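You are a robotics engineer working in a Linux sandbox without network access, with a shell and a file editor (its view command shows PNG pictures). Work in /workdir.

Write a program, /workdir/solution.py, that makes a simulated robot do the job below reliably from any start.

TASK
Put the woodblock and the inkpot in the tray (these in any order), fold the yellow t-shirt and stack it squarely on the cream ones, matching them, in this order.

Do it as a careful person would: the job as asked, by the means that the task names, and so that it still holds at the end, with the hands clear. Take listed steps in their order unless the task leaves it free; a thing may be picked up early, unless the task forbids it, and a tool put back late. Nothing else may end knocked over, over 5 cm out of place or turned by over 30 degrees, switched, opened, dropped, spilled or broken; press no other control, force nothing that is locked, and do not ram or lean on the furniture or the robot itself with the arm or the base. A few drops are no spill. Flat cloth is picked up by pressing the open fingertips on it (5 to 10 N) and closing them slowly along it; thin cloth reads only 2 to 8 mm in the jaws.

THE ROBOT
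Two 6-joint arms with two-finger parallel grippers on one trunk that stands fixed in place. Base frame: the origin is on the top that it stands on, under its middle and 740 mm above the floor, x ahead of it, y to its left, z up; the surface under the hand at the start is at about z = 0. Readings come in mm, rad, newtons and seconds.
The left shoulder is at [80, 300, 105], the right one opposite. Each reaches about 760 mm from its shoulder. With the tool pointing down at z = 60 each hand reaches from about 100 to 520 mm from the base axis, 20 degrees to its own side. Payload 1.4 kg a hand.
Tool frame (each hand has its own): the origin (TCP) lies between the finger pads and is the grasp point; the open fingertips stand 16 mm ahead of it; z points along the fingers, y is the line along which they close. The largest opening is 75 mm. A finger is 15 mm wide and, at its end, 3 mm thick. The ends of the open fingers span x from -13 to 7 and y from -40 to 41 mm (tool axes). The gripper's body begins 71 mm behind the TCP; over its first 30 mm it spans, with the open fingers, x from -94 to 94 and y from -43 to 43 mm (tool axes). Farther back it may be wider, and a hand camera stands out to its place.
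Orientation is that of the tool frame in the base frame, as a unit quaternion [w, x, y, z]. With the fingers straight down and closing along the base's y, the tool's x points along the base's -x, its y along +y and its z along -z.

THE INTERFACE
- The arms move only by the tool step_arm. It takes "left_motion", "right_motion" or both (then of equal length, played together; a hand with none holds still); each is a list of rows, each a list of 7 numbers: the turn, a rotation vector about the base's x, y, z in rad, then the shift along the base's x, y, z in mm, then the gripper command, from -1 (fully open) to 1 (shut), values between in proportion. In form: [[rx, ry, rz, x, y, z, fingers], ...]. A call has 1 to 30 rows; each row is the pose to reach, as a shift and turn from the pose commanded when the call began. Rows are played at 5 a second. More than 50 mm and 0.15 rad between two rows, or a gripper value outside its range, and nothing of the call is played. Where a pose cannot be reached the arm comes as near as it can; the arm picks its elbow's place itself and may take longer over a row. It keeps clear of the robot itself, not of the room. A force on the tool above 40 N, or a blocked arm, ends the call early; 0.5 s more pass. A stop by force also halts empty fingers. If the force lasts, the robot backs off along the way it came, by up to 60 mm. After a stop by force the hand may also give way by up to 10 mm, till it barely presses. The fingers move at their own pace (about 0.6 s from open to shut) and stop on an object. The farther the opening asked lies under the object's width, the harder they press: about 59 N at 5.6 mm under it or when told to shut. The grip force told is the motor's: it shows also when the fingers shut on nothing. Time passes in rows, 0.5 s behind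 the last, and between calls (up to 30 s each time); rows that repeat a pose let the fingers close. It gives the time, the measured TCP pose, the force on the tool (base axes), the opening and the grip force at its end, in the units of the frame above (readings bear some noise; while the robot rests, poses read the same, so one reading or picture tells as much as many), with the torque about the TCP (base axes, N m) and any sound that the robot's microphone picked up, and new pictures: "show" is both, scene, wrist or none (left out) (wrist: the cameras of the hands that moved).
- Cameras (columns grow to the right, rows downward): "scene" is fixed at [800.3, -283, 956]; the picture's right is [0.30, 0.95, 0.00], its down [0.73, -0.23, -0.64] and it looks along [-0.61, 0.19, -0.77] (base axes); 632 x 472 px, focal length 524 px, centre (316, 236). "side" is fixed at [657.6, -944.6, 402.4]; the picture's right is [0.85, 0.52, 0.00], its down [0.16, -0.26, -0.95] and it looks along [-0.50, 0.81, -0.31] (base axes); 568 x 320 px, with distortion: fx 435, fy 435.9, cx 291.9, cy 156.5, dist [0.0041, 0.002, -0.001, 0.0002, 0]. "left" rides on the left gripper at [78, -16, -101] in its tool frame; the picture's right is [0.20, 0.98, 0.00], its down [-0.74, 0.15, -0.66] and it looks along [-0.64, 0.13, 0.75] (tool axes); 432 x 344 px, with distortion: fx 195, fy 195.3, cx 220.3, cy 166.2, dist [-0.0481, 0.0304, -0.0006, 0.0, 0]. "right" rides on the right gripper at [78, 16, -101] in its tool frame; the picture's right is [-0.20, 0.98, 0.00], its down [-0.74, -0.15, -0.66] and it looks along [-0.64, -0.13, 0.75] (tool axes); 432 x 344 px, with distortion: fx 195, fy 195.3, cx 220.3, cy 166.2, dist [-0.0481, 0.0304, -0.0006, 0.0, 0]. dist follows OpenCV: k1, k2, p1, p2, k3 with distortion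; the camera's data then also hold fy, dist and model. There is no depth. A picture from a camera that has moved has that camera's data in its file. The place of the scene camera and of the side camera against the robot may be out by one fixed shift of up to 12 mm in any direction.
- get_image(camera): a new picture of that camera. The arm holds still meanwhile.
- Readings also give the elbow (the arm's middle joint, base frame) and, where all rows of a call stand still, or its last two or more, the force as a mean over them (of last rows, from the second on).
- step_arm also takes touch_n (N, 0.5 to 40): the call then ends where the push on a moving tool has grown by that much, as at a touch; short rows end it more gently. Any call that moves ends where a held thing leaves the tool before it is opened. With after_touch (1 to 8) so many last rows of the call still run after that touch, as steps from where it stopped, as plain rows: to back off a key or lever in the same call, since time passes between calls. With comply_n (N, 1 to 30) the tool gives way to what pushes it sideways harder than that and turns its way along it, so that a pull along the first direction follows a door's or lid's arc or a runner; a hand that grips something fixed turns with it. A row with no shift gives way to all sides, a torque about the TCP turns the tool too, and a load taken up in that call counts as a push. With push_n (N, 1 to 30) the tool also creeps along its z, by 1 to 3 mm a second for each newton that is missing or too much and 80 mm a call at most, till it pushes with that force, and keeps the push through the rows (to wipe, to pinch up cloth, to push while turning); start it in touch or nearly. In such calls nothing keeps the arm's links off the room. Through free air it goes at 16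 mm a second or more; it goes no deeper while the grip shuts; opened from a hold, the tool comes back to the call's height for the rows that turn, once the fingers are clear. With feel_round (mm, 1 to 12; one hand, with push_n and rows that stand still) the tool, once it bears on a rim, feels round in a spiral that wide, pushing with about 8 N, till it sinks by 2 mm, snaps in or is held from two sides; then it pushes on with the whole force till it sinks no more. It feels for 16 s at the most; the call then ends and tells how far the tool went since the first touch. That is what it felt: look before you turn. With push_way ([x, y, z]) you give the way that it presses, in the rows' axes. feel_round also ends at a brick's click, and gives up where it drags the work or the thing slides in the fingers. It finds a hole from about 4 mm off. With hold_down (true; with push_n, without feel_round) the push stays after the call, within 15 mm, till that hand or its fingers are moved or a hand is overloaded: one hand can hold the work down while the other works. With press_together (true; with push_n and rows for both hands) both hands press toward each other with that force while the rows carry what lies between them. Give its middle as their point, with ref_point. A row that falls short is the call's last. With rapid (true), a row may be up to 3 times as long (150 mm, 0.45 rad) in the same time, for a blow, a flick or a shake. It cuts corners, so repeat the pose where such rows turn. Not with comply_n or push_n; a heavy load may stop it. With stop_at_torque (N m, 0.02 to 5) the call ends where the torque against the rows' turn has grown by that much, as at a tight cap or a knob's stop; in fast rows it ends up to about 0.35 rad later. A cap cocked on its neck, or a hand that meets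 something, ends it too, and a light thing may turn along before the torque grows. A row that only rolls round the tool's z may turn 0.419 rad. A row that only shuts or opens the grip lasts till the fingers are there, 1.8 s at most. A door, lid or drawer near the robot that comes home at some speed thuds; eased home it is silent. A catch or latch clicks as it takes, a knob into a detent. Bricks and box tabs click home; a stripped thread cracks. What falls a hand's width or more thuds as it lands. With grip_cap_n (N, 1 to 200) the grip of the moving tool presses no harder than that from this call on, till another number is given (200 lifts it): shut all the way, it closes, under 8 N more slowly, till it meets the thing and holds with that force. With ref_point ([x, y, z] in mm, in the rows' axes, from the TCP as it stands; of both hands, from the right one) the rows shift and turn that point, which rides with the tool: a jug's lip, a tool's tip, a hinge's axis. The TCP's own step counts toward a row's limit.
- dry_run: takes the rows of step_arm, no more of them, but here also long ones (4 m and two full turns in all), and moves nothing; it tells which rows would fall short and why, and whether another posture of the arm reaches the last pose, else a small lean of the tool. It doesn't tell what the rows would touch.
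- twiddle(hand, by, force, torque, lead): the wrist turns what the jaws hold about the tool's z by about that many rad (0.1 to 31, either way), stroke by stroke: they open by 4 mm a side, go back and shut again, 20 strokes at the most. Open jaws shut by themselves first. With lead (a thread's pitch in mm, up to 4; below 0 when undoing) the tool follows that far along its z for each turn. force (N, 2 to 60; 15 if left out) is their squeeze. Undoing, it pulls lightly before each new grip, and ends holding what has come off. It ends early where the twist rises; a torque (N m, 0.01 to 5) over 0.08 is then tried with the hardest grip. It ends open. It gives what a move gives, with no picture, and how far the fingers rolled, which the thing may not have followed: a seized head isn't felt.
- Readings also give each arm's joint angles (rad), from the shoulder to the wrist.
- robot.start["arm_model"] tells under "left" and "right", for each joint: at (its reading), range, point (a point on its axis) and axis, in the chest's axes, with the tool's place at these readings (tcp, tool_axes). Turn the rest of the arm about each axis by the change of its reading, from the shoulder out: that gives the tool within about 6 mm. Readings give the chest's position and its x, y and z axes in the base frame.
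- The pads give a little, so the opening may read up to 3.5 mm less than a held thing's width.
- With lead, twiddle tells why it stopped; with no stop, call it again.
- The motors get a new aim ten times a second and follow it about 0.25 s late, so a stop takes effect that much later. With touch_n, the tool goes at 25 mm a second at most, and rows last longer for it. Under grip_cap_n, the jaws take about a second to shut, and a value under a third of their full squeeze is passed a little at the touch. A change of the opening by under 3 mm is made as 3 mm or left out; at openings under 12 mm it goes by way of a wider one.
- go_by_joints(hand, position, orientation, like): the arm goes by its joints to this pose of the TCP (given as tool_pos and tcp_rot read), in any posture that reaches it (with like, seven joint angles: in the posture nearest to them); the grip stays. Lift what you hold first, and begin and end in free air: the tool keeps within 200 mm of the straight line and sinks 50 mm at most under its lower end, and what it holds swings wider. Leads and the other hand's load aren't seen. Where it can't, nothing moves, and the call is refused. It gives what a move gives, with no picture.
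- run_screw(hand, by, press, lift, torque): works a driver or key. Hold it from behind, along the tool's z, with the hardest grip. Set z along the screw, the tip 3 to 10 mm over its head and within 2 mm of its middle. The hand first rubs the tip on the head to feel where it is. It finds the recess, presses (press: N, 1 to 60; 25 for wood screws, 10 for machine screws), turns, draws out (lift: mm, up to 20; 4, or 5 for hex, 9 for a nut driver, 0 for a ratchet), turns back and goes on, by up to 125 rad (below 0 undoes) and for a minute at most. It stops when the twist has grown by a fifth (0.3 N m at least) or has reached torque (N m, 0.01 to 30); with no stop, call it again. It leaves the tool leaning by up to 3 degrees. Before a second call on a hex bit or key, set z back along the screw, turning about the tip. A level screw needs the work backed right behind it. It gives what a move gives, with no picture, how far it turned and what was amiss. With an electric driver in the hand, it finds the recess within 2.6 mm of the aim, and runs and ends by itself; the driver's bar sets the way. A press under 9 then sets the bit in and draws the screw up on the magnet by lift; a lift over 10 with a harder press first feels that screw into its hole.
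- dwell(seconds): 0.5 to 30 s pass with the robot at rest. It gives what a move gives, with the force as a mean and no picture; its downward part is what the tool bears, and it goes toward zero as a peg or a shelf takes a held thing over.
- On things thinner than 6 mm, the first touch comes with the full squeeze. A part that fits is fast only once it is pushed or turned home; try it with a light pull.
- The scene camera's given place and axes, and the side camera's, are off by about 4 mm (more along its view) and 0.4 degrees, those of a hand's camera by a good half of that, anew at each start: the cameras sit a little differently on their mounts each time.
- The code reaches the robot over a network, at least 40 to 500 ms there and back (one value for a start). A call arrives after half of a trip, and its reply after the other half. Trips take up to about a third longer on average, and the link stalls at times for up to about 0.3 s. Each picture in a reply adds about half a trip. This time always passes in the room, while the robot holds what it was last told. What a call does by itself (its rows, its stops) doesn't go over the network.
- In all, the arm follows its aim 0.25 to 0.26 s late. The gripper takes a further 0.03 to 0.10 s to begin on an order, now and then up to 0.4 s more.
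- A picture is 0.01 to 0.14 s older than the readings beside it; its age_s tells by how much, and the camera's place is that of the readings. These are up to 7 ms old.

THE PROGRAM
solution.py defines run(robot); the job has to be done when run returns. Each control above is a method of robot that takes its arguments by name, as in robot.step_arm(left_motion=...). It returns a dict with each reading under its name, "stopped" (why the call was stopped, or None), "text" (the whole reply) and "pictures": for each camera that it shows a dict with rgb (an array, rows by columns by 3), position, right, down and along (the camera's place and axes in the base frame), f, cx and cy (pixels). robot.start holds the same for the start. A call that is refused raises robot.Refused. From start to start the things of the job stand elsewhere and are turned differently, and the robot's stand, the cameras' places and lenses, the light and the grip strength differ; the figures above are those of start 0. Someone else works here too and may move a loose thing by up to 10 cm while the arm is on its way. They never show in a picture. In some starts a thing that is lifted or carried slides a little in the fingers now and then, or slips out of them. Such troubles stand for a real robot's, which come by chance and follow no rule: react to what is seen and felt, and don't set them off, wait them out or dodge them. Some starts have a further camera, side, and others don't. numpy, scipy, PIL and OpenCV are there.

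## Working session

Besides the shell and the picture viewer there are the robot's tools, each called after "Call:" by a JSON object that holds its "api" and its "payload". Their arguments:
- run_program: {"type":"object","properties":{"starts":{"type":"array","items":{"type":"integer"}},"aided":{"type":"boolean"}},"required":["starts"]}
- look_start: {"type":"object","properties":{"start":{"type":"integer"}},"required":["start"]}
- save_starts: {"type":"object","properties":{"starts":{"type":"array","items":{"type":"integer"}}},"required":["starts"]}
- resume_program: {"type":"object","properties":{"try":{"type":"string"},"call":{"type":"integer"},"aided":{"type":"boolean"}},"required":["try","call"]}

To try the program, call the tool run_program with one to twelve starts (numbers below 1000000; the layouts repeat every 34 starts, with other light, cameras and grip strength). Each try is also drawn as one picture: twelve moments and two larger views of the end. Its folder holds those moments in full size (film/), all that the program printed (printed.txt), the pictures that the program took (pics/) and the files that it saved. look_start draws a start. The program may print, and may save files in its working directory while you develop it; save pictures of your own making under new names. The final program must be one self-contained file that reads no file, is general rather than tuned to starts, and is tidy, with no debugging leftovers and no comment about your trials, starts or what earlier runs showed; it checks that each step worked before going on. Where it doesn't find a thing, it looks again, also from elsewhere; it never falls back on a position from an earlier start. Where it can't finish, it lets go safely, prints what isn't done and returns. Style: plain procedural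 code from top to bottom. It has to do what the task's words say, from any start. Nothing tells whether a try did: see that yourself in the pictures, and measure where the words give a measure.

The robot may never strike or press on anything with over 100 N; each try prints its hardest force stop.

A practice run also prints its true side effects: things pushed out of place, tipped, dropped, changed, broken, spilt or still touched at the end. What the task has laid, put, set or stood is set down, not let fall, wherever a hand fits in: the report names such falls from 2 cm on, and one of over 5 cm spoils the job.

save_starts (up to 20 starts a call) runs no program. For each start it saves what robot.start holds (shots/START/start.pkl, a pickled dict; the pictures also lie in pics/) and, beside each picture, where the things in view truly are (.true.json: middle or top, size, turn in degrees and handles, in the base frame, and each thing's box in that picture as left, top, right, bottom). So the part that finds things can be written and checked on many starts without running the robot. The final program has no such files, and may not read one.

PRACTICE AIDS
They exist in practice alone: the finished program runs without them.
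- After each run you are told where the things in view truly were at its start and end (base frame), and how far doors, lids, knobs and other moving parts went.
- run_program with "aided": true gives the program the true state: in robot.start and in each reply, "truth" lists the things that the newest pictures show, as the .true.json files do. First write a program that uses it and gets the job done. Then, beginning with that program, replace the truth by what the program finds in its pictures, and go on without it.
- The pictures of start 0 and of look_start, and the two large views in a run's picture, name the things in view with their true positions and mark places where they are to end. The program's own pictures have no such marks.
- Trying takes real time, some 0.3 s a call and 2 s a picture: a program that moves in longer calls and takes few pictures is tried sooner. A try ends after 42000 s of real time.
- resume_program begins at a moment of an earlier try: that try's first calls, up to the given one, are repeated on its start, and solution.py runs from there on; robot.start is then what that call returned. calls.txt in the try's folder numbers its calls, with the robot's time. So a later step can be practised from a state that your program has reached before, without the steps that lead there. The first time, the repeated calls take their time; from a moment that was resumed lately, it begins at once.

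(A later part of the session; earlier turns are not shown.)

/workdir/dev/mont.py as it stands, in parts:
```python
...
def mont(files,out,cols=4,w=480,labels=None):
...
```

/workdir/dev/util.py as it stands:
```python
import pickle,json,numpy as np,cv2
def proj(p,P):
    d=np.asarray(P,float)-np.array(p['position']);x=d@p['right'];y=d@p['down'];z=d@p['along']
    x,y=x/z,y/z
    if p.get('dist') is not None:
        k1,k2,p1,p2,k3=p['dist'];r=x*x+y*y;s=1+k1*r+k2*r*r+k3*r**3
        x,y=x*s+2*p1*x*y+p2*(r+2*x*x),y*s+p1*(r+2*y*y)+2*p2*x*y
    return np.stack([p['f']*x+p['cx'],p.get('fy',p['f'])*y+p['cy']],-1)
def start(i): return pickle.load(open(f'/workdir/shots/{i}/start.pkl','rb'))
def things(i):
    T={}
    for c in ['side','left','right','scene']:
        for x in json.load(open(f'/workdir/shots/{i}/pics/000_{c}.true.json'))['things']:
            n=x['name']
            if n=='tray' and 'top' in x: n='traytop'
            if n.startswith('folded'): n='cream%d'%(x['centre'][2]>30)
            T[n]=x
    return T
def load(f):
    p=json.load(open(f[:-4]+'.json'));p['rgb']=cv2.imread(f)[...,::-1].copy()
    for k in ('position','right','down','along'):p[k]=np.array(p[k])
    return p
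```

Call:
{"api": "run_program", "payload": {"starts": [8,10,29,1,19,0,22,6,15,17,28,24], "aided": true}}

```text
start 8: the program ran to its end; ended at 36 s after 10 calls; force stops 0; side effects: none; picture: runs/004_start8/film.png
truly, at the start (base frame, mm): woodblock middle [487.0, 557.0, 10.0], turned -61.0 degrees; tray top [260.0, 307.0, 10.0], turned 90.0 degrees; inkpot middle [375.0, 519.0, 20.0], turned -121.0 degrees; yellow t-shirt middle [277.0, -207.0, 32.0], its own corners (two of the hem, then the upper outer ends) [[356.0, -217.0, 1.0], [283.0, -212.0, 1.0], [248.0, -100.0, 1.0], [316.0, -293.0, 1.0]], the middle of its top edge [200.0, -168.0, 5.0], 21% lying open; tray middle [260.0, 307.0, 17.0], turned 90.0 degrees; address label middle [265.0, 965.0, 75.0], turned 90.0 degrees; label feeder middle [239.0, 965.0, 38.0], turned 90.0 degrees; purple block middle [400.0, 905.0, 12.0], turned -178.0 degrees; stock board middle [389.0, 307.0, 3.0], turned 90.0 degrees; folded cream t-shirt middle [453.0, 308.0, 37.0], turned 90.0 degrees; folded cream t-shirt middle [446.0, 307.0, 16.0], turned 89.0 degrees
truly, at the end (base frame, mm): woodblock middle [487.0, 557.0, 10.0], turned -61.0 degrees; tray top [260.0, 307.0, 10.0], turned 90.0 degrees; inkpot middle [375.0, 519.0, 20.0], turned -121.0 degrees; yellow t-shirt middle [279.0, -157.0, 7.0], its own corners (two of the hem, then the upper outer ends) [[482.0, -303.0, 9.0], [460.0, 14.0, 11.0], [181.0, 62.0, 12.0], [193.0, -385.0, 1.0]], the middle of its top edge [285.0, -159.0, 2.0], 71% lying open; tray middle [260.0, 307.0, 17.0], turned 90.0 degrees; stock board middle [389.0, 307.0, 3.0], turned 90.0 degrees; folded cream t-shirt middle [453.0, 308.0, 37.0],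 turned 90.0 degrees; folded cream t-shirt middle [446.0, 307.0, 16.0], turned 89.0 degrees
me 8 wide 50 edge 197.0
grasps -55.39277370879188 5 -25.39277370879188 0 124.60722629120815 334.6072262912081
pinchCD [('left', array([ 243.4, -107.5,   22.1]), 7.1, [-0.4, -0.1, 7.0]), ('right', array([ 320.2, -300.7,   19.7]), 2.5, [-0.7, 1.1, 8.6])]
span 420.3502473723085 [[ 462. -264.  176.]
 [ 472.   18.  255.]
 [ 436.    2.  486.]
 [ 461. -322.  488.]] [ 423. -113.  359.] 4.0 2.5
span 453.0074061162928 [[ 466. -255.  201.]
 [ 474.    7.  267.]
 [ 437.   50.  488.]
 [ 466. -359.  492.]] [ 432. -124.  396.]
STOP lay ["right hand out of reach, approached as far as the arm can: row 19 (row 19: the arm would meet the robot's body; short by 20.0 mm and 0.07 rad)"]
(array([ 279., -157.,    7.]), array([[ 482., -303.,    9.],
       [ 460.,   14.,   11.],
       [ 181.,   62.,   12.],
       [ 193., -385.,    1.]]), array([ 285., -159.,    2.]))

start 10: the program ran to its end; ended at 34 s after 11 calls; force stops 0; side effects: none; picture: runs/004_start10/film.png
truly, at the start (base frame, mm): woodblock middle [496.0, 589.0, 10.0], turned -72.0 degrees; tray top [230.0, 336.0, 10.0], turned 98.0 degrees; inkpot middle [377.0, 566.0, 20.0], turned -113.0 degrees; yellow t-shirt middle [346.0, -192.0, 32.0], its own corners (two of the hem, then the upper outer ends) [[423.0, -173.0, 1.0], [353.0, -194.0, 1.0], [279.0, -103.0, 1.0], [413.0, -258.0, 1.0]], the middle of its top edge [259.0, -185.0, 5.0], 20% lying open; tray middle [230.0, 336.0, 17.0], turned 98.0 degrees; label feeder middle [239.0, 965.0, 38.0], turned 90.0 degrees; address label middle [265.0, 965.0, 75.0], turned 90.0 degrees; stock board middle [358.0, 354.0, 3.0], turned 98.0 degrees; purple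 block middle [400.0, 905.0, 12.0], turned -178.0 degrees; folded cream t-shirt middle [421.0, 364.0, 37.0], turned 98.0 degrees; folded cream t-shirt middle [412.0, 356.0, 16.0], turned 97.0 degrees; polishing bar middle [196.0, 675.0, -305.0], turned 84.0 degrees; slip strop middle [186.0, 585.0, -304.0], turned 94.0 degrees; slip stone middle [206.0, 735.0, -304.0], turned 95.0 degrees
truly, at the end (base frame, mm): woodblock middle [496.0, 589.0, 10.0], turned -72.0 degrees; tray top [230.0, 336.0, 10.0], turned 98.0 degrees; inkpot middle [377.0, 566.0, 20.0], turned -113.0 degrees; yellow t-shirt middle [298.0, -144.0, 8.0], its own corners (two of the hem, then the upper outer ends) [[512.0, -279.0, 3.0], [455.0, 37.0, 9.0], [183.0, 54.0, 3.0], [199.0, -370.0, 2.0]], the middle of its top edge [303.0, -149.0, 2.0], 69% lying open; tray middle [230.0, 336.0, 17.0], turned 98.0 degrees; stock board middle [358.0, 354.0, 3.0], turned 98.0 degrees; folded cream t-shirt middle [421.0, 364.0, 37.0], turned 98.0 degrees; folded cream t-shirt middle [412.0, 356.0, 16.0], turned 97.0 degrees
me 10 wide 40 edge 218.94884182718823
grasps -33.957802100077174 5 -3.957802100077174 0 146.0421978999228 356.0421978999228
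pinchCD [('left', array([ 277.2, -113.2,   22.2]), 4.2, [-0.9, 1.2, 7.2]), ('right', array([ 424.6, -270.7,   16.6]), 1.9, [-0.8, 0.0, 8.8])]
span 401.91486331704004 [[ 465. -218.  174.]
 [ 457.    2.  267.]
 [ 437.   -6.  489.]
 [ 466. -319.  472.]] [406. -98. 372.] 4.2 1.9
span 439.18240587318496 [[ 462. -226.  198.]
 [ 455.   25.  277.]
 [ 436.   34.  493.]
 [ 465. -359.  478.]] [ 434. -120.  393.]
STOP lay ["right hand out of reach, approached as far as the arm can: row 18 (row 18: the arm would meet the robot's body; short by 13.0 mm and 0.035 rad)"]
(array([ 298., -144.,    8.]), array([[ 512., -279.,    3.],
       [ 455.,   37.,    9.],
       [ 183.,   54.,    3.],
       [ 199., -370.,    2.]]), array([ 303., -149.,    2.]))

start 29: the program ran to its end; ended at 37 s after 10 calls; force stops 0; side effects: none; picture: runs/004_start29/film.png
truly, at the start (base frame, mm): woodblock middle [465.0, 569.0, 10.0], turned -88.0 degrees; tray top [270.0, 366.0, 10.0], turned 92.0 degrees; inkpot middle [375.0, 552.0, 20.0], turned -92.0 degrees; yellow t-shirt middle [346.0, -286.0, 32.0], its own corners (two of the hem, then the upper outer ends) [[422.0, -264.0, 1.0], [353.0, -288.0, 1.0], [277.0, -200.0, 1.0], [416.0, -349.0, 1.0]], the middle of its top edge [260.0, -282.0, 5.0], 21% lying open; tray middle [270.0, 366.0, 17.0], turned 92.0 degrees; stock board middle [400.0, 371.0, 3.0], turned 92.0 degrees; address label middle [265.0, 965.0, 75.0], turned 90.0 degrees; label feeder middle [239.0, 965.0, 38.0], turned 90.0 degrees; purple block middle [400.0, 905.0, 12.0], turned -178.0 degrees; folded cream t-shirt middle [463.0, 376.0, 37.0], turned 93.0 degrees; folded cream t-shirt middle [453.0, 372.0, 16.0], turned 92.0 degrees
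truly, at the end (base frame, mm): woodblock middle [465.0, 569.0, 10.0], turned -88.0 degrees; tray top [270.0, 366.0, 10.0], turned 92.0 degrees; inkpot middle [375.0, 552.0, 20.0], turned -92.0 degrees; yellow t-shirt middle [251.0, -164.0, 9.0], its own corners (two of the hem, then the upper outer ends) [[422.0, -335.0, 2.0], [450.0, -29.0, 7.0], [192.0, 66.0, 13.0], [140.0, -347.0, 25.0]], the middle of its top edge [271.0, -163.0, 2.0], 65% lying open; tray middle [270.0, 366.0, 17.0], turned 92.0 degrees; stock board middle [400.0, 371.0, 3.0], turned 92.0 degrees; folded cream t-shirt middle [463.0, 376.0, 37.0], turned 93.0 degrees; folded cream t-shirt middle [453.0, 372.0, 16.0], turned 92.0 degrees
me 29 wide 60 edge 254.71809059354982
grasps -31.790383355274912 30 -1.790383355274912 0 148.20961664472512 358.2096166447251
pinchCD [('left', array([ 276.9, -218.9,   30.5]), 4.0, [-0.8, 1.7, 8.5]), ('right', array([ 424.4, -355.5,   19.5]), 4.4, [0.9, -0.3, 7.7])]
span 415.6687367065902 [[ 465. -272.  243.]
 [ 449. -114.  285.]
 [ 441.    5.  460.]
 [ 445. -317.  490.]] [ 444. -154.  344.] 4.0 4.4
span 449.1934351218658 [[ 469. -323.  241.]
 [ 466.  -24.  240.]
 [ 439.   48.  463.]
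 [ 444. -355.  491.]] [ 444. -159.  379.]
STOP lay ["right hand out of reach, approached as far as the arm can: row 16 (row 16: the arm would meet the robot's body; short by 8.0 mm and 0.017 rad)"]
(array([ 251., -164.,    9.]), array([[ 422., -335.,    2.],
       [ 450.,  -29.,    7.],
       [ 192.,   66.,   13.],
       [ 140., -347.,   25.]]), array([ 271., -163.,    2.]))

start 1: the program ran to its end; ended at 33 s after 11 calls; force stops 0; side effects: none; picture: runs/004_start1/film.png
truly, at the start (base frame, mm): woodblock middle [525.0, 487.0, 10.0], turned -99.0 degrees; tray top [247.0, 291.0, 10.0], turned 71.0 degrees; inkpot middle [369.0, 470.0, 20.0], turned -79.0 degrees; yellow t-shirt middle [354.0, -316.0, 32.0], its own corners (two of the hem, then the upper outer ends) [[433.0, -307.0, 1.0], [361.0, -319.0, 1.0], [300.0, -219.0, 1.0], [413.0, -390.0, 1.0]], the middle of its top edge [270.0, -297.0, 5.0], 20% lying open; address label middle [265.0, 915.0, 75.0], turned 90.0 degrees; purple block middle [400.0, 855.0, 12.0], turned -178.0 degrees; label feeder middle [239.0, 915.0, 38.0], turned 90.0 degrees; tray middle [247.0, 291.0, 17.0], turned 71.0 degrees; stock board middle [370.0, 249.0, 3.0], turned 71.0 degrees; folded cream t-shirt middle [431.0, 231.0, 37.0], turned 72.0 degrees; folded cream t-shirt middle [425.0, 232.0, 16.0], turned 71.0 degrees
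truly, at the end (base frame, mm): woodblock middle [525.0, 487.0, 10.0], turned -99.0 degrees; tray top [247.0, 291.0, 10.0], turned 71.0 degrees; inkpot middle [369.0, 470.0, 20.0], turned -79.0 degrees; yellow t-shirt middle [265.0, -160.0, 9.0], its own corners (two of the hem, then the upper outer ends) [[472.0, -303.0, 2.0], [439.0, 6.0, 2.0], [176.0, 65.0, 13.0], [167.0, -390.0, 1.0]], the middle of its top edge [206.0, -150.0, 2.0], 71% lying open; tray middle [247.0, 291.0, 17.0], turned 71.0 degrees; stock board middle [370.0, 249.0, 3.0], turned 71.0 degrees; folded cream t-shirt middle [431.0, 231.0, 37.0], turned 72.0 degrees; folded cream t-shirt middle [425.0, 232.0, 16.0], turned 71.0 degrees
me 1 wide 50 edge 80.39773219771178
grasps -41.34427119923771 35 -11.34427119923771 0 138.65572880076232 348.6557288007623
pinchCD [('left', array([ 303.4, -246.5,   27. ]), 4.3, [-1.1, 1.6, 8.3]), ('right', array([ 416.6, -396. ,   19.5]), 2.6, [-0.2, 0.7, 8.2])]
span 416.4602274515188 [[ 455. -304.  188.]
 [ 477.  -14.  232.]
 [ 434.   -2.  454.]
 [ 450. -329.  502.]] [ 395. -127.  358.] 4.3 2.6
span 461.01561084198283 [[ 455. -288.  206.]
 [ 451.   -5.  247.]
 [ 432.   47.  456.]
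 [ 451. -370.  503.]] [ 412. -143.  387.]
STOP lay ["right hand out of reach, approached as far as the arm can: row 17 (row 17: the arm would meet the robot's body; short by 22.0 mm and 0.07 rad)"]
(array([ 265., -160.,    9.]), array([[ 472., -303.,    2.],
       [ 439.,    6.,    2.],
       [ 176.,   65.,   13.],
       [ 167., -390.,    1.]]), array([ 206., -150.,    2.]))

start 19: the program ran to its end; ended at 44 s after 14 calls; force stops 0; side effects: none; picture: runs/004_start19/film.png
truly, at the start (base frame, mm): woodblock middle [524.0, 440.0, 10.0], turned -121.0 degrees; tray top [218.0, 206.0, 10.0], turned 85.0 degrees; inkpot middle [429.0, 446.0, 20.0], turned -101.0 degrees; yellow t-shirt middle [312.0, -372.0, 32.0], its own corners (two of the hem, then the upper outer ends) [[391.0, -367.0, 1.0], [319.0, -376.0, 1.0], [262.0, -274.0, 1.0], [368.0, -449.0, 1.0]], the middle of its top edge [228.0, -351.0, 5.0], 21% lying open; purple block middle [400.0, 805.0, 12.0], turned -178.0 degrees; address label middle [265.0, 865.0, 75.0], turned 90.0 degrees; label feeder middle [239.0, 865.0, 38.0], turned 90.0 degrees; tray middle [218.0, 206.0, 17.0], turned 85.0 degrees; stock board middle [347.0, 194.0, 3.0], turned 85.0 degrees; folded cream t-shirt middle [410.0, 190.0, 37.0], turned 85.0 degrees; folded cream t-shirt middle [403.0, 194.0, 16.0], turned 84.0 degrees
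truly, at the end (base frame, mm): woodblock middle [524.0, 440.0, 10.0], turned -121.0 degrees; tray top [218.0, 206.0, 10.0], turned 85.0 degrees; inkpot middle [429.0, 446.0, 20.0], turned -101.0 degrees; yellow t-shirt middle [282.0, -178.0, 8.0], its own corners (two of the hem, then the upper outer ends) [[482.0, -336.0, 6.0], [468.0, -16.0, 11.0], [177.0, 38.0, 8.0], [168.0, -385.0, 16.0]], the middle of its top edge [277.0, -178.0, 2.0], 70% lying open; tray middle [218.0, 206.0, 17.0], turned 85.0 degrees; stock board middle [347.0, 194.0, 3.0], turned 85.0 degrees; folded cream t-shirt middle [410.0, 190.0, 37.0], turned 85.0 degrees; folded cream t-shirt middle [403.0, 194.0, 16.0], turned 84.0 degrees
me 19 wide 40 edge 68.31196630542154
pinchC0 [('right', array([ 261.2, -280.2,   18.4]), 3.4, [-0.9, -0.9, 7.3])]
turn -46.402142818860966 -43.597857181139034 0
grasps -53.65980825409008 0 -13.597857181139034 0 126.34019174590992 346.40214281886097
pinchCD [('left', array([ 223.4, -105.3,   22.2]), 4.2, [-0.4, 1.4, 7.7]), ('right', array([ 373.4, -458.4,   16.1]), 3.0, [0.4, 0.6, 7.9])]
span 410.3320156498298 [[ 475. -255.  168.]
 [ 468.  -65.  256.]
 [ 438.  -13.  497.]
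 [ 454. -341.  471.]] [ 382. -130.  385.] 4.2 2.9
span 446.72363322517873 [[ 464. -256.  190.]
 [ 467.  -33.  273.]
 [ 436.   29.  498.]
 [ 455. -381.  474.]] [ 428. -140.  403.]
STOP lay ["right hand out of reach, approached as far as the arm can: row 19 (row 19: the arm would meet the robot's body; short by 13.0 mm and 0.035 rad)"]
(array([ 282., -178.,    8.]), array([[ 482., -336.,    6.],
       [ 468.,  -16.,   11.],
       [ 177.,   38.,    8.],
       [ 168., -385.,   16.]]), array([ 277., -178.,    2.]))

start 0: the program ran to its end; ended at 50 s after 15 calls; force stops 0; side effects: none; picture: runs/004_start0/film.png
truly, at the start (base frame, mm): woodblock middle [477.0, 329.0, 10.0], turned -90.0 degrees; tray top [166.0, 48.0, 10.0], turned 88.0 degrees; inkpot middle [363.0, 303.0, 20.0], turned -81.0 degrees; yellow t-shirt middle [266.0, -548.0, 32.0], its own corners (two of the hem, then the upper outer ends) [[344.0, -561.0, 1.0], [272.0, -554.0, 1.0], [239.0, -441.0, 1.0], [303.0, -635.0, 1.0]], the middle of its top edge [189.0, -509.0, 5.0], 20% lying open; folded cream t-shirt middle [359.0, 42.0, 37.0], turned 88.0 degrees; folded cream t-shirt middle [352.0, 43.0, 16.0], turned 87.0 degrees; stock board middle [296.0, 43.0, 3.0], turned 88.0 degrees; tray middle [166.0, 48.0, 17.0], turned 88.0 degrees; purple block middle [350.0, 655.0, 12.0], turned -178.0 degrees
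truly, at the end (base frame, mm): woodblock middle [477.0, 329.0, 10.0], turned -90.0 degrees; tray top [166.0, 48.0, 10.0], turned 88.0 degrees; inkpot middle [363.0, 303.0, 20.0], turned -81.0 degrees; yellow t-shirt middle [266.0, -344.0, 6.0], its own corners (two of the hem, then the upper outer ends) [[461.0, -508.0, 13.0], [474.0, -197.0, 12.0], [173.0, -105.0, 12.0], [141.0, -578.0, 4.0]], the middle of its top edge [247.0, -345.0, 2.0], 74% lying open; folded cream t-shirt middle [359.0, 42.0, 37.0], turned 88.0 degrees; stock board middle [296.0, 43.0, 3.0], turned 88.0 degrees; tray middle [166.0, 48.0, 17.0], turned 88.0 degrees; folded cream t-shirt middle [352.0, 43.0, 16.0], turned 87.0 degrees
me 0 wide 60 edge -73.2819094064502
pinchC0 [('right', array([ 236.5, -447.4,   18. ]), 4.4, [-2.1, -0.7, 7.6])]
turn -33.45581757658894 -56.54418242341103 0
D moved [-119.60210065  160.26772903    1.        ]
grasps -60.593691467070585 5 -109.63259553753042 0 119.4063085329294 -109.63259553753042
pinchCD [('left', array([ 220.4, -124.6,   21.2]), 2.9, [-0.6, -0.8, 7.4]), ('right', array([ 196. , -487.6,   15.2]), 4.0, [-0.4, -1.1, 7.7])]
span 457.062938699847 [[ 442. -421.  168.]
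 [ 433. -127.  174.]
 [ 453.  -90.  485.]
 [ 448. -418.  512.]] [ 417. -241.  343.] 2.9 4.0
span 489.7041534489739 [[ 460. -405.  185.]
 [ 449. -109.  198.]
 [ 452.  -27.  483.]
 [ 448. -479.  515.]] [ 454. -252.  406.]
(array([ 266., -344.,    6.]), array([[ 461., -508.,   13.],
       [ 474., -197.,   12.],
       [ 173., -105.,   12.],
       [ 141., -578.,    4.]]), array([ 247., -345.,    2.]))

start 22: the program ran to its end; ended at 35 s after 14 calls; force stops 0; side effects: none; picture: runs/004_start22/film.png
truly, at the start (base frame, mm): woodblock middle [478.0, 219.0, 10.0], turned -89.0 degrees; tray top [202.0, 34.0, 10.0], turned 75.0 degrees; inkpot middle [326.0, 237.0, 20.0], turned -102.0 degrees; yellow t-shirt middle [189.0, -551.0, 32.0], its own corners (two of the hem, then the upper outer ends) [[267.0, -567.0, 1.0], [194.0, -557.0, 1.0], [166.0, -443.0, 1.0], [223.0, -639.0, 1.0]], the middle of its top edge [113.0, -509.0, 5.0], 21% lying open; purple block middle [350.0, 555.0, 12.0], turned -178.0 degrees; folded cream t-shirt middle [389.0, -15.0, 37.0], turned 75.0 degrees; folded cream t-shirt middle [383.0, -12.0, 16.0], turned 74.0 degrees; stock board middle [327.0, 0.0, 3.0], turned 75.0 degrees; tray middle [202.0, 34.0, 17.0], turned 75.0 degrees; address label middle [215.0, 615.0, 75.0], turned 90.0 degrees; label feeder middle [189.0, 615.0, 38.0], turned 90.0 degrees
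truly, at the end (base frame, mm): woodblock middle [478.0, 219.0, 10.0], turned -89.0 degrees; tray top [202.0, 34.0, 10.0], turned 75.0 degrees; inkpot middle [326.0, 237.0, 20.0], turned -102.0 degrees; yellow t-shirt middle [339.0, -225.0, 16.0], its own corners (two of the hem, then the upper outer ends) [[467.0, -176.0, 2.0], [330.0, -210.0, 2.0], [160.0, -199.0, 18.0], [528.0, -260.0, 13.0]], the middle of its top edge [347.0, -273.0, 20.0], 32% lying open; tray middle [202.0, 34.0, 17.0], turned 75.0 degrees; stock board middle [327.0, 0.0, 3.0], turned 75.0 degrees; folded cream t-shirt middle [389.0, -15.0, 37.0], turned 75.0 degrees; folded cream t-shirt middle [383.0, -12.0, 16.0], turned 74.0 degrees; purple block middle [350.0, 555.0, 12.0], turned -178.0 degrees
me 22 wide 50 edge -156.58742811845372
pinchC0 [('right', array([ 162.1, -449.4,   18.8]), 4.1, [-1.5, 0.3, 9.2])]
turn -31.413547770923316 -58.58645222907671 0
grasps -80.35299036789866 25 -28.586452229076713 0 99.64700963210134 331.4135477709233
pinchCD [('left', array([ 224.7, -219.6,   21.9]), 4.4, [-0.7, -0.4, 5.8]), ('right', array([ 224.1, -647.3,   17.1]), 0.0, [0.0, 0.6, 6.8])]
span 428.8517301896627 [[ 361.  -70.   73.]
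 [ 348. -109.  232.]
 [ 429. -105.  481.]
 [ 444. -165.   94.]] [ 519. -121.  339.] 4.2 0.0
span 435.53973737860116 [[ 377.  -17.   74.]
 [ 362.  -49.  232.]
 [ 431.  -48.  485.]
 [ 451. -112.   97.]] [527. -93. 344.]
(array([ 339., -225.,   16.]), array([[ 467., -176.,    2.],
       [ 330., -210.,    2.],
       [ 160., -199.,   18.],
       [ 528., -260.,   13.]]), array([ 347., -273.,   20.]))

start 6: the program ran to its end; ended at 45 s after 15 calls; force stops 0; side effects: none; picture: runs/004_start6/film.png
truly, at the start (base frame, mm): woodblock middle [462.0, 216.0, 10.0], turned -93.0 degrees; tray top [172.0, 13.0, 10.0], turned 78.0 degrees; inkpot middle [306.0, 204.0, 20.0], turned -97.0 degrees; yellow t-shirt middle [183.0, -599.0, 32.0], its own corners (two of the hem, then the upper outer ends) [[258.0, -624.0, 1.0], [187.0, -605.0, 1.0], [175.0, -488.0, 1.0], [204.0, -691.0, 1.0]], the middle of its top edge [114.0, -546.0, 5.0], 21% lying open; purple block middle [350.0, 555.0, 12.0], turned -178.0 degrees; folded cream t-shirt middle [362.0, -27.0, 37.0], turned 78.0 degrees; folded cream t-shirt middle [355.0, -22.0, 16.0], turned 77.0 degrees; stock board middle [299.0, -15.0, 3.0], turned 78.0 degrees; address label middle [215.0, 615.0, 75.0], turned 90.0 degrees; tray middle [172.0, 13.0, 17.0], turned 78.0 degrees; label feeder middle [189.0, 615.0, 38.0], turned 90.0 degrees
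truly, at the end (base frame, mm): woodblock middle [462.0, 216.0, 10.0], turned -93.0 degrees; tray top [172.0, 13.0, 10.0], turned 78.0 degrees; inkpot middle [306.0, 204.0, 20.0], turned -97.0 degrees; yellow t-shirt middle [250.0, -395.0, 10.0], its own corners (two of the hem, then the upper outer ends) [[470.0, -513.0, 2.0], [397.0, -259.0, 6.0], [150.0, -195.0, 14.0], [142.0, -627.0, 4.0]], the middle of its top edge [231.0, -400.0, 2.0], 65% lying open; tray middle [172.0, 13.0, 17.0], turned 78.0 degrees; folded cream t-shirt middle [362.0, -27.0, 37.0], turned 78.0 degrees; stock board middle [299.0, -15.0, 3.0], turned 78.0 degrees; folded cream t-shirt middle [355.0, -22.0, 16.0], turned 77.0 degrees; purple block middle [350.0, 555.0, 12.0], turned -178.0 degrees
me 6 wide 40 edge -162.4241043471967
pinchC0 [('right', array([ 170.9, -494.9,   19.9]), 7.0, [-0.7, 1.3, 7.6])]
turn -23.328356855355167 -66.6716431446448 0
D moved [-46.56112857  53.33293942   1.        ]
grasps -82.10326689208546 25 -106.54298340456253 0 97.89673310791453 -106.54298340456253
pinchCD [('left', array([ 227.4, -223.5,   20.4]), 4.4, [0.3, 1.6, 7.0]), ('right', array([ 159. , -647.8,   20.6]), 2.6, [1.5, 0.1, 6.4])]
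span 416.6773408280719 [[ 475. -328.  165.]
 [ 456. -110.  263.]
 [ 414.  -88.  498.]
 [ 436. -415.  516.]] [ 358. -222.  397.] 4.4 2.6
span 456.575582490363 [[ 454. -322.  184.]
 [ 458. -110.  275.]
 [ 414.  -45.  501.]
 [ 437. -461.  514.]] [ 406. -233.  416.]
(array([ 250., -395.,   10.]), array([[ 470., -513.,    2.],
       [ 397., -259.,    6.],
       [ 150., -195.,   14.],
       [ 142., -627.,    4.]]), array([ 231., -400.,    2.]))

start 15: the program ran to its end; ended at 38 s after 14 calls; force stops 0; side effects: none; picture: runs/004_start15/film.png
truly, at the start (base frame, mm): woodblock middle [483.0, 276.0, 10.0], turned -99.0 degrees; tray top [200.0, 47.0, 10.0], turned 103.0 degrees; inkpot middle [351.0, 307.0, 20.0], turned -83.0 degrees; yellow t-shirt middle [324.0, -491.0, 32.0], its own corners (two of the hem, then the upper outer ends) [[402.0, -480.0, 1.0], [331.0, -494.0, 1.0], [267.0, -396.0, 1.0], [384.0, -563.0, 1.0]], the middle of its top edge [239.0, -475.0, 5.0], 21% lying open; folded cream t-shirt middle [388.0, 93.0, 37.0], turned 104.0 degrees; folded cream t-shirt middle [380.0, 85.0, 16.0], turned 102.0 degrees; stock board middle [326.0, 77.0, 3.0], turned 103.0 degrees; tray middle [200.0, 47.0, 17.0], turned 103.0 degrees; purple block middle [350.0, 655.0, 12.0], turned -178.0 degrees
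truly, at the end (base frame, mm): woodblock middle [483.0, 276.0, 10.0], turned -99.0 degrees; tray top [200.0, 47.0, 10.0], turned 103.0 degrees; inkpot middle [351.0, 307.0, 20.0], turned -83.0 degrees; yellow t-shirt middle [241.0, -292.0, 7.0], its own corners (two of the hem, then the upper outer ends) [[459.0, -413.0, 6.0], [389.0, -114.0, 7.0], [140.0, -107.0, 8.0], [139.0, -517.0, 3.0]], the middle of its top edge [260.0, -298.0, 2.0], 64% lying open; folded cream t-shirt middle [388.0, 93.0, 37.0], turned 104.0 degrees; stock board middle [326.0, 77.0, 3.0], turned 103.0 degrees; tray middle [200.0, 47.0, 17.0], turned 103.0 degrees; folded cream t-shirt middle [380.0, 85.0, 16.0], turned 102.0 degrees
me 15 wide 60 edge -73.49118978189571
pinchC0 [('right', array([ 263.6, -406.7,   17.9]), 4.9, [-0.3, -1.2, 8.0])]
turn -50.21329429655586 -39.78670570344411 0
D moved [-135.62627323   89.21071671    1.        ]
grasps -60.63196448788085 5 -93.53625338852171 0 119.36803551211912 -93.53625338852171
pinchCD [('left', array([ 224. , -133.1,   22.7]), 4.9, [0.3, -0.4, 8.2]), ('right', array([ 261.6, -490.4,   18.5]), 3.8, [0.6, 0.8, 8.9])]
span 394.75932754191547 [[ 468. -283.  194.]
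 [ 464. -131.  310.]
 [ 422. -104.  494.]
 [ 444. -425.  501.]] [ 430. -203.  388.] 4.9 3.4
span 420.3047843988547 [[ 461. -281.  215.]
 [ 450. -144.  317.]
 [ 423.  -70.  493.]
 [ 446. -454.  501.]] [ 436. -213.  414.]
(array([ 241., -292.,    7.]), array([[ 459., -413.,    6.],
       [ 389., -114.,    7.],
       [ 140., -107.,    8.],
       [ 139., -517.,    3.]]), array([ 260., -298.,    2.]))

start 17: the program ran to its end; ended at 37 s after 15 calls; force stops 0; side effects: none; picture: runs/004_start17/film.png
truly, at the start (base frame, mm): woodblock middle [423.0, 232.0, 10.0], turned -113.0 degrees; tray top [160.0, -8.0, 10.0], turned 91.0 degrees; inkpot middle [297.0, 261.0, 20.0], turned -77.0 degrees; yellow t-shirt middle [195.0, -592.0, 32.0], its own corners (two of the hem, then the upper outer ends) [[272.0, -612.0, 1.0], [200.0, -598.0, 1.0], [179.0, -483.0, 1.0], [223.0, -682.0, 1.0]], the middle of its top edge [123.0, -544.0, 5.0], 21% lying open; folded cream t-shirt middle [353.0, -2.0, 37.0], turned 92.0 degrees; folded cream t-shirt middle [344.0, -4.0, 16.0], turned 90.0 degrees; stock board middle [290.0, -5.0, 3.0], turned 91.0 degrees; purple block middle [300.0, 605.0, 12.0], turned -178.0 degrees; tray middle [160.0, -8.0, 17.0], turned 91.0 degrees; address label middle [165.0, 665.0, 75.0], turned 90.0 degrees
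truly, at the end (base frame, mm): woodblock middle [423.0, 232.0, 10.0], turned -113.0 degrees; tray top [160.0, -8.0, 10.0], turned 91.0 degrees; inkpot middle [297.0, 261.0, 20.0], turned -77.0 degrees; yellow t-shirt middle [362.0, -187.0, 10.0], its own corners (two of the hem, then the upper outer ends) [[504.0, -211.0, -53.0], [336.0, -246.0, 1.0], [139.0, -164.0, 13.0], [545.0, -241.0, -51.0]], the middle of its top edge [350.0, -141.0, 27.0], 32% lying open; folded cream t-shirt middle [353.0, -2.0, 37.0], turned 92.0 degrees; stock board middle [290.0, -5.0, 3.0], turned 91.0 degrees; folded cream t-shirt middle [344.0, -4.0, 16.0], turned 90.0 degrees; tray middle [160.0, -8.0, 17.0], turned 91.0 degrees
me 17 wide 50 edge -118.14143315871102
pinchC0 [('right', array([ 172.2, -488.4,   18.4]), 5.0, [-1.5, -1.0, 7.7])]
turn -27.666076837412362 -62.333923162587666 0
D moved [-30.39633906  81.55457379   6.        ]
grasps -70.04198520735673 15 -97.46349445998534 0 109.95801479264327 -97.46349445998534
pinchCD [('left', array([ 222.5, -176.1,   22. ]), 4.3, [-1.0, -0.8, 6.9]), ('right', array([ 182.5, -612.4,   17.2]), 0.0, [-0.8, -0.8, 7.6])]
span 424.25319635373745 [[ 394.  -64.   86.]
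 [ 444. -175.  252.]
 [ 417.  -93.  500.]
 [ 431. -151.  109.]] [481. -69. 349.] 4.3 0.0
span 426.56909558912434 [[ 409.  -20.   85.]
 [ 429. -134.  253.]
 [ 419.  -40.  503.]
 [ 422. -115.  111.]] [484. -33. 346.]
(array([ 362., -187.,   10.]), array([[ 504., -211.,  -53.],
       [ 336., -246.,    1.],
       [ 139., -164.,   13.],
       [ 545., -241.,  -51.]]), array([ 350., -141.,   27.]))

start 28: the program ran to its end; ended at 48 s after 14 calls; force stops 0; side effects: none; picture: runs/004_start28/film.png
truly, at the start (base frame, mm): woodblock middle [458.0, 229.0, 10.0], turned -93.0 degrees; tray top [186.0, 32.0, 10.0], turned 81.0 degrees; inkpot middle [345.0, 224.0, 20.0], turned -87.0 degrees; yellow t-shirt middle [242.0, -522.0, 32.0], its own corners (two of the hem, then the upper outer ends) [[321.0, -518.0, 1.0], [249.0, -526.0, 1.0], [192.0, -424.0, 1.0], [297.0, -599.0, 1.0]], the middle of its top edge [158.0, -500.0, 5.0], 20% lying open; purple block middle [350.0, 555.0, 12.0], turned -178.0 degrees; folded cream t-shirt middle [378.0, 4.0, 37.0], turned 82.0 degrees; folded cream t-shirt middle [371.0, 11.0, 16.0], turned 80.0 degrees; stock board middle [314.0, 12.0, 3.0], turned 81.0 degrees; tray middle [186.0, 32.0, 17.0], turned 81.0 degrees; address label middle [215.0, 615.0, 75.0], turned 90.0 degrees; label feeder middle [189.0, 615.0, 38.0], turned 90.0 degrees
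truly, at the end (base frame, mm): woodblock middle [458.0, 229.0, 10.0], turned -93.0 degrees; tray top [186.0, 32.0, 10.0], turned 81.0 degrees; inkpot middle [345.0, 224.0, 20.0], turned -87.0 degrees; yellow t-shirt middle [254.0, -379.0, 9.0], its own corners (two of the hem, then the upper outer ends) [[443.0, -525.0, 2.0], [417.0, -218.0, 8.0], [150.0, -165.0, 13.0], [169.0, -585.0, 3.0]], the middle of its top edge [273.0, -370.0, 4.0], 62% lying open; tray middle [186.0, 32.0, 17.0], turned 81.0 degrees; folded cream t-shirt middle [378.0, 4.0, 37.0], turned 82.0 degrees; stock board middle [314.0, 12.0, 3.0], turned 81.0 degrees; folded cream t-shirt middle [371.0, 11.0, 16.0], turned 80.0 degrees; purple block middle [350.0, 555.0, 12.0], turned -178.0 degrees; address label middle [215.0, 615.0, 75.0], turned 90.0 degrees
me 28 wide 40 edge -126.15820370724157
pinchC0 [('right', array([ 189.8, -431.6,   19.9]), 3.1, [-1.6, -0.8, 8.0])]
turn -46.162011033272705 -43.837988966727266 0
D moved [-33.51535555  17.56609489   1.        ]
grasps -72.01597647111203 20 -84.83475895500423 0 107.984023528888 -84.83475895500423
pinchCD [('left', array([ 228.8, -204. ,   21.9]), 2.9, [-1.1, 2.8, 6.6]), ('right', array([ 265.3, -591. ,   19.9]), 3.4, [-1.5, 0.5, 7.8])]
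span 412.8081357665716 [[ 445. -393.  197.]
 [ 468. -116.  249.]
 [ 430.  -94.  491.]
 [ 451. -421.  503.]] [ 422. -235.  373.] 2.9 3.2
span 448.79697012487384 [[ 462. -383.  211.]
 [ 452.  -91.  262.]
 [ 428.  -50.  490.]
 [ 449. -460.  503.]] [ 443. -245.  406.]
(array([ 254., -379.,    9.]), array([[ 443., -525.,    2.],
       [ 417., -218.,    8.],
       [ 150., -165.,   13.],
       [ 169., -585.,    3.]]), array([ 273., -370.,    4.]))

start 24: the program ran to its end; ended at 52 s after 15 calls; force stops 0; side effects: none; picture: runs/004_start24/film.png
truly, at the start (base frame, mm): woodblock middle [450.0, 298.0, 10.0], turned -78.0 degrees; tray top [212.0, 78.0, 10.0], turned 96.0 degrees; inkpot middle [345.0, 315.0, 20.0], turned -99.0 degrees; yellow t-shirt middle [197.0, -521.0, 32.0], its own corners (two of the hem, then the upper outer ends) [[275.0, -529.0, 1.0], [203.0, -526.0, 1.0], [164.0, -415.0, 1.0], [238.0, -606.0, 1.0]], the middle of its top edge [118.0, -485.0, 5.0], 20% lying open; folded cream t-shirt middle [404.0, 100.0, 37.0], turned 97.0 degrees; folded cream t-shirt middle [395.0, 94.0, 16.0], turned 95.0 degrees; stock board middle [341.0, 92.0, 3.0], turned 96.0 degrees; tray middle [212.0, 78.0, 17.0], turned 96.0 degrees; purple block middle [350.0, 655.0, 12.0], turned -178.0 degrees
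truly, at the end (base frame, mm): woodblock middle [450.0, 298.0, 10.0], turned -78.0 degrees; tray top [212.0, 78.0, 10.0], turned 96.0 degrees; inkpot middle [345.0, 315.0, 20.0], turned -99.0 degrees; yellow t-shirt middle [248.0, -275.0, 9.0], its own corners (two of the hem, then the upper outer ends) [[458.0, -394.0, 6.0], [389.0, -134.0, 2.0], [156.0, -77.0, 9.0], [127.0, -511.0, 4.0]], the middle of its top edge [252.0, -286.0, 2.0], 63% lying open; tray middle [212.0, 78.0, 17.0], turned 96.0 degrees; folded cream t-shirt middle [404.0, 100.0, 37.0], turned 97.0 degrees; stock board middle [341.0, 92.0, 3.0], turned 96.0 degrees; folded cream t-shirt middle [395.0, 94.0, 16.0], turned 95.0 degrees
me 24 wide 60 edge -36.81512338817764
pinchC0 [('right', array([ 161.1, -428.5,   18.3]), 5.2, [-0.2, 0.6, 8.8])]
turn -36.376343743160476 -53.623656256839524 0
D moved [-93.61102483 137.22294258   2.        ]
grasps -58.2642954110716 0 -114.65589874408161 0 121.7357045889284 -114.65589874408161
pinchCD [('left', array([ 208.2, -117.7,   22.2]), 6.0, [-0.3, -0.5, 7.8]), ('right', array([ 150.5, -491.9,   20.1]), 3.6, [0.2, -0.5, 9.6])]
span 422.2992227707723 [[ 469. -340.  160.]
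 [ 445. -162.  258.]
 [ 432. -101.  495.]
 [ 438. -427.  502.]] [ 443. -220.  367.] 4.8 3.6
span 456.79350370330747 [[ 454. -335.  184.]
 [ 438. -151.  272.]
 [ 432.  -54.  492.]
 [ 438. -474.  502.]] [ 444. -235.  408.]
(array([ 248., -275.,    9.]), array([[ 458., -394.,    6.],
       [ 389., -134.,    2.],
       [ 156.,  -77.,    9.],
       [ 127., -511.,    4.]]), array([ 252., -286.,    2.]))
```

```bash
cd /workdir; python3 - <<'E'
import pickle,glob,time
for d in sorted(glob.glob('runs/*'))[1:]:
    L=pickle.load(open(d+'/log.pkl','rb'))
    print(d,time.strftime('%H:%M:%S',time.gmtime(L[0]['wall'])),time.strftime('%H:%M:%S',time.gmtime(L[-1]['wall'])),[(b['tag'],b['r'].get('time_s'),round(b['wall']-a['wall'])) for a,b in zip(L,L[1:]) if 'time_s' in b['r']])
E
```

```text
runs/004_start0 01:50:59 02:29:14 [('look', 1.9, 12), ('toC', 4.4, 57), ('pinchC0', 9.3, 484), ('dragC', 13.9, 476), ('letC', 16.9, 206), ('toCD', 19.9, 37), ('pinchCD', 28.6, 488), ('lift', 33.3, 175), ('stretch', 36.5, 66), ('shake', 40.1, 68), ('lay', 45.2, 121), ('let', 49.1, 47)]
runs/004_start1 01:49:42 02:24:31 [('look', 2.0, 11), ('toCD', 4.8, 61), ('pinchCD', 16.0, 1221), ('lift', 20.1, 301), ('stretch', 21.9, 87), ('shake', 24.6, 106), ('lay', 28.8, 171), ('let', 32.4, 88)]
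runs/004_start10 01:49:37 02:25:08 [('look', 2.0, 14), ('toCD', 4.4, 78), ('pinchCD', 18.2, 1250), ('lift', 22.0, 248), ('stretch', 23.6, 90), ('shake', 26.1, 104), ('lay', 30.4, 218), ('let', 34.1, 102)]
runs/004_start15 01:50:59 02:28:15 [('look', 1.6, 11), ('toC', 3.4, 53), ('pinchC0', 7.1, 375), ('dragC', 10.8, 341), ('letC', 13.2, 195), ('toCD', 15.7, 46), ('pinchCD', 23.6, 637), ('lift', 27.4, 213), ('stretch', 29.1, 68), ('lay', 34.1, 185), ('let', 37.9, 82)]
runs/004_start17 01:49:43 02:22:15 [('look', 2.0, 11), ('toC', 4.0, 61), ('pinchC0', 8.0, 363), ('dragC', 10.5, 196), ('letC', 13.1, 83), ('toCD', 15.6, 28), ('pinchCD', 19.1, 243), ('lift', 23.3, 333), ('stretch', 25.5, 101), ('shake', 28.4, 132), ('lay', 33.1, 243), ('let', 36.7, 100)]
runs/004_start19 01:50:54 02:26:10 [('look', 2.2, 12), ('toC', 4.8, 51), ('pinchC0', 8.3, 316), ('dragC', 11.2, 226), ('letC', 14.4, 148), ('toCD', 17.1, 46), ('pinchCD', 25.7, 663), ('lift', 30.1, 256), ('stretch', 32.8, 76), ('lay', 38.6, 174), ('let', 42.9, 76)]
runs/004_start22 01:49:43 02:22:12 [('look', 2.0, 11), ('toC', 3.7, 65), ('pinchC0', 8.1, 429), ('dragC', 10.1, 163), ('letC', 12.7, 97), ('toCD', 15.3, 36), ('pinchCD', 19.8, 324), ('lift', 23.7, 297), ('stretch', 25.6, 101), ('lay', 31.1, 295), ('let', 34.4, 104)]
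runs/004_start24 01:49:40 02:32:04 [('look', 2.0, 11), ('toC', 3.9, 64), ('pinchC0', 12.2, 772), ('dragC', 15.9, 388), ('letC', 18.4, 147), ('toCD', 20.9, 36), ('pinchCD', 34.1, 711), ('lift', 38.2, 129), ('stretch', 40.2, 50), ('shake', 42.9, 54), ('lay', 47.3, 97), ('let', 51.2, 64)]
runs/004_start28 01:49:41 02:28:35 [('look', 2.0, 13), ('toC', 4.8, 65), ('pinchC0', 8.7, 381), ('dragC', 12.0, 280), ('letC', 15.1, 206), ('toCD', 18.4, 60), ('pinchCD', 27.5, 646), ('lift', 32.1, 248), ('stretch', 35.4, 75), ('lay', 41.6, 165), ('let', 45.9, 94)]
runs/004_start29 01:50:54 02:26:16 [('look', 2.2, 11), ('toCD', 5.6, 46), ('pinchCD', 18.7, 1139), ('lift', 23.5, 449), ('stretch', 26.4, 94), ('lay', 31.8, 179), ('let', 36.0, 98)]
runs/004_start6 01:50:57 02:31:32 [('look', 2.1, 11), ('toC', 4.2, 50), ('pinchC0', 12.5, 639), ('dragC', 15.7, 281), ('letC', 18.4, 134), ('toCD', 21.4, 49), ('pinchCD', 25.0, 230), ('lift', 29.5, 397), ('stretch', 31.9, 210), ('shake', 35.0, 109), ('lay', 39.8, 114), ('let', 43.8, 52)]
runs/004_start8 01:50:57 02:26:07 [('look', 2.1, 13), ('toCD', 4.8, 50), ('pinchCD', 18.5, 1365), ('lift', 22.7, 303), ('stretch', 25.4, 73), ('lay', 30.8, 181), ('let', 35.1, 73)]
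```

```bash
cd /workdir; ls runs/004_start0/pics/*.png | xargs -n1 basename | xargs; python3 - <<'E'
import sys,glob;sys.path.insert(0,'dev')
from util import *;from mont import mont
def topview(p,x0=0,x1=620,y0=-800,y1=200,z=3,s=1.):
    X,Y=np.meshgrid(np.arange(x0,x1,s),np.arange(y0,y1,s),indexing='ij')
    uv=proj(p,np.stack([X,Y,z+0*X],-1)).astype(np.float32)
    return cv2.remap(p['rgb'][...,::-1].copy(),uv[...,0],uv[...,1],cv2.INTER_CUBIC)
ims=[];lab=[]
for i in [8,10,29,1,19,0,6,15,28,24,22,17]:
    f=sorted(glob.glob(f'runs/004_start{i}/pics/*scene.png'))[-1]
    L=pickle.load(open(f'runs/004_start{i}/log.pkl','rb'));c=[x for x in L[-2]['r']['truth'] if x['name'].startswith('yel')][0]['centre']
    ims.append(topview(load(f),50,600,c[1]-320,c[1]+320));lab.append(str(i))
mont(ims,'pics/m.png',4,480,lab)
E
```

```text
000_left.png 000_right.png 000_scene.png 000_side.png 001_left.png 001_right.png 001_scene.png 002_right.png 003_right.png 005_scene.png 006_right.png 006_scene.png 007_left.png 007_right.png 008_left.png 008_right.png 008_scene.png 009_left.png 009_right.png 009_scene.png 010_side.png 011_left.png 011_right.png 011_scene.png 012_side.png 013_scene.png 014_left.png 014_right.png 014_scene.png 015_left.png 015_right.png 015_scene.png 016_side.png
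```

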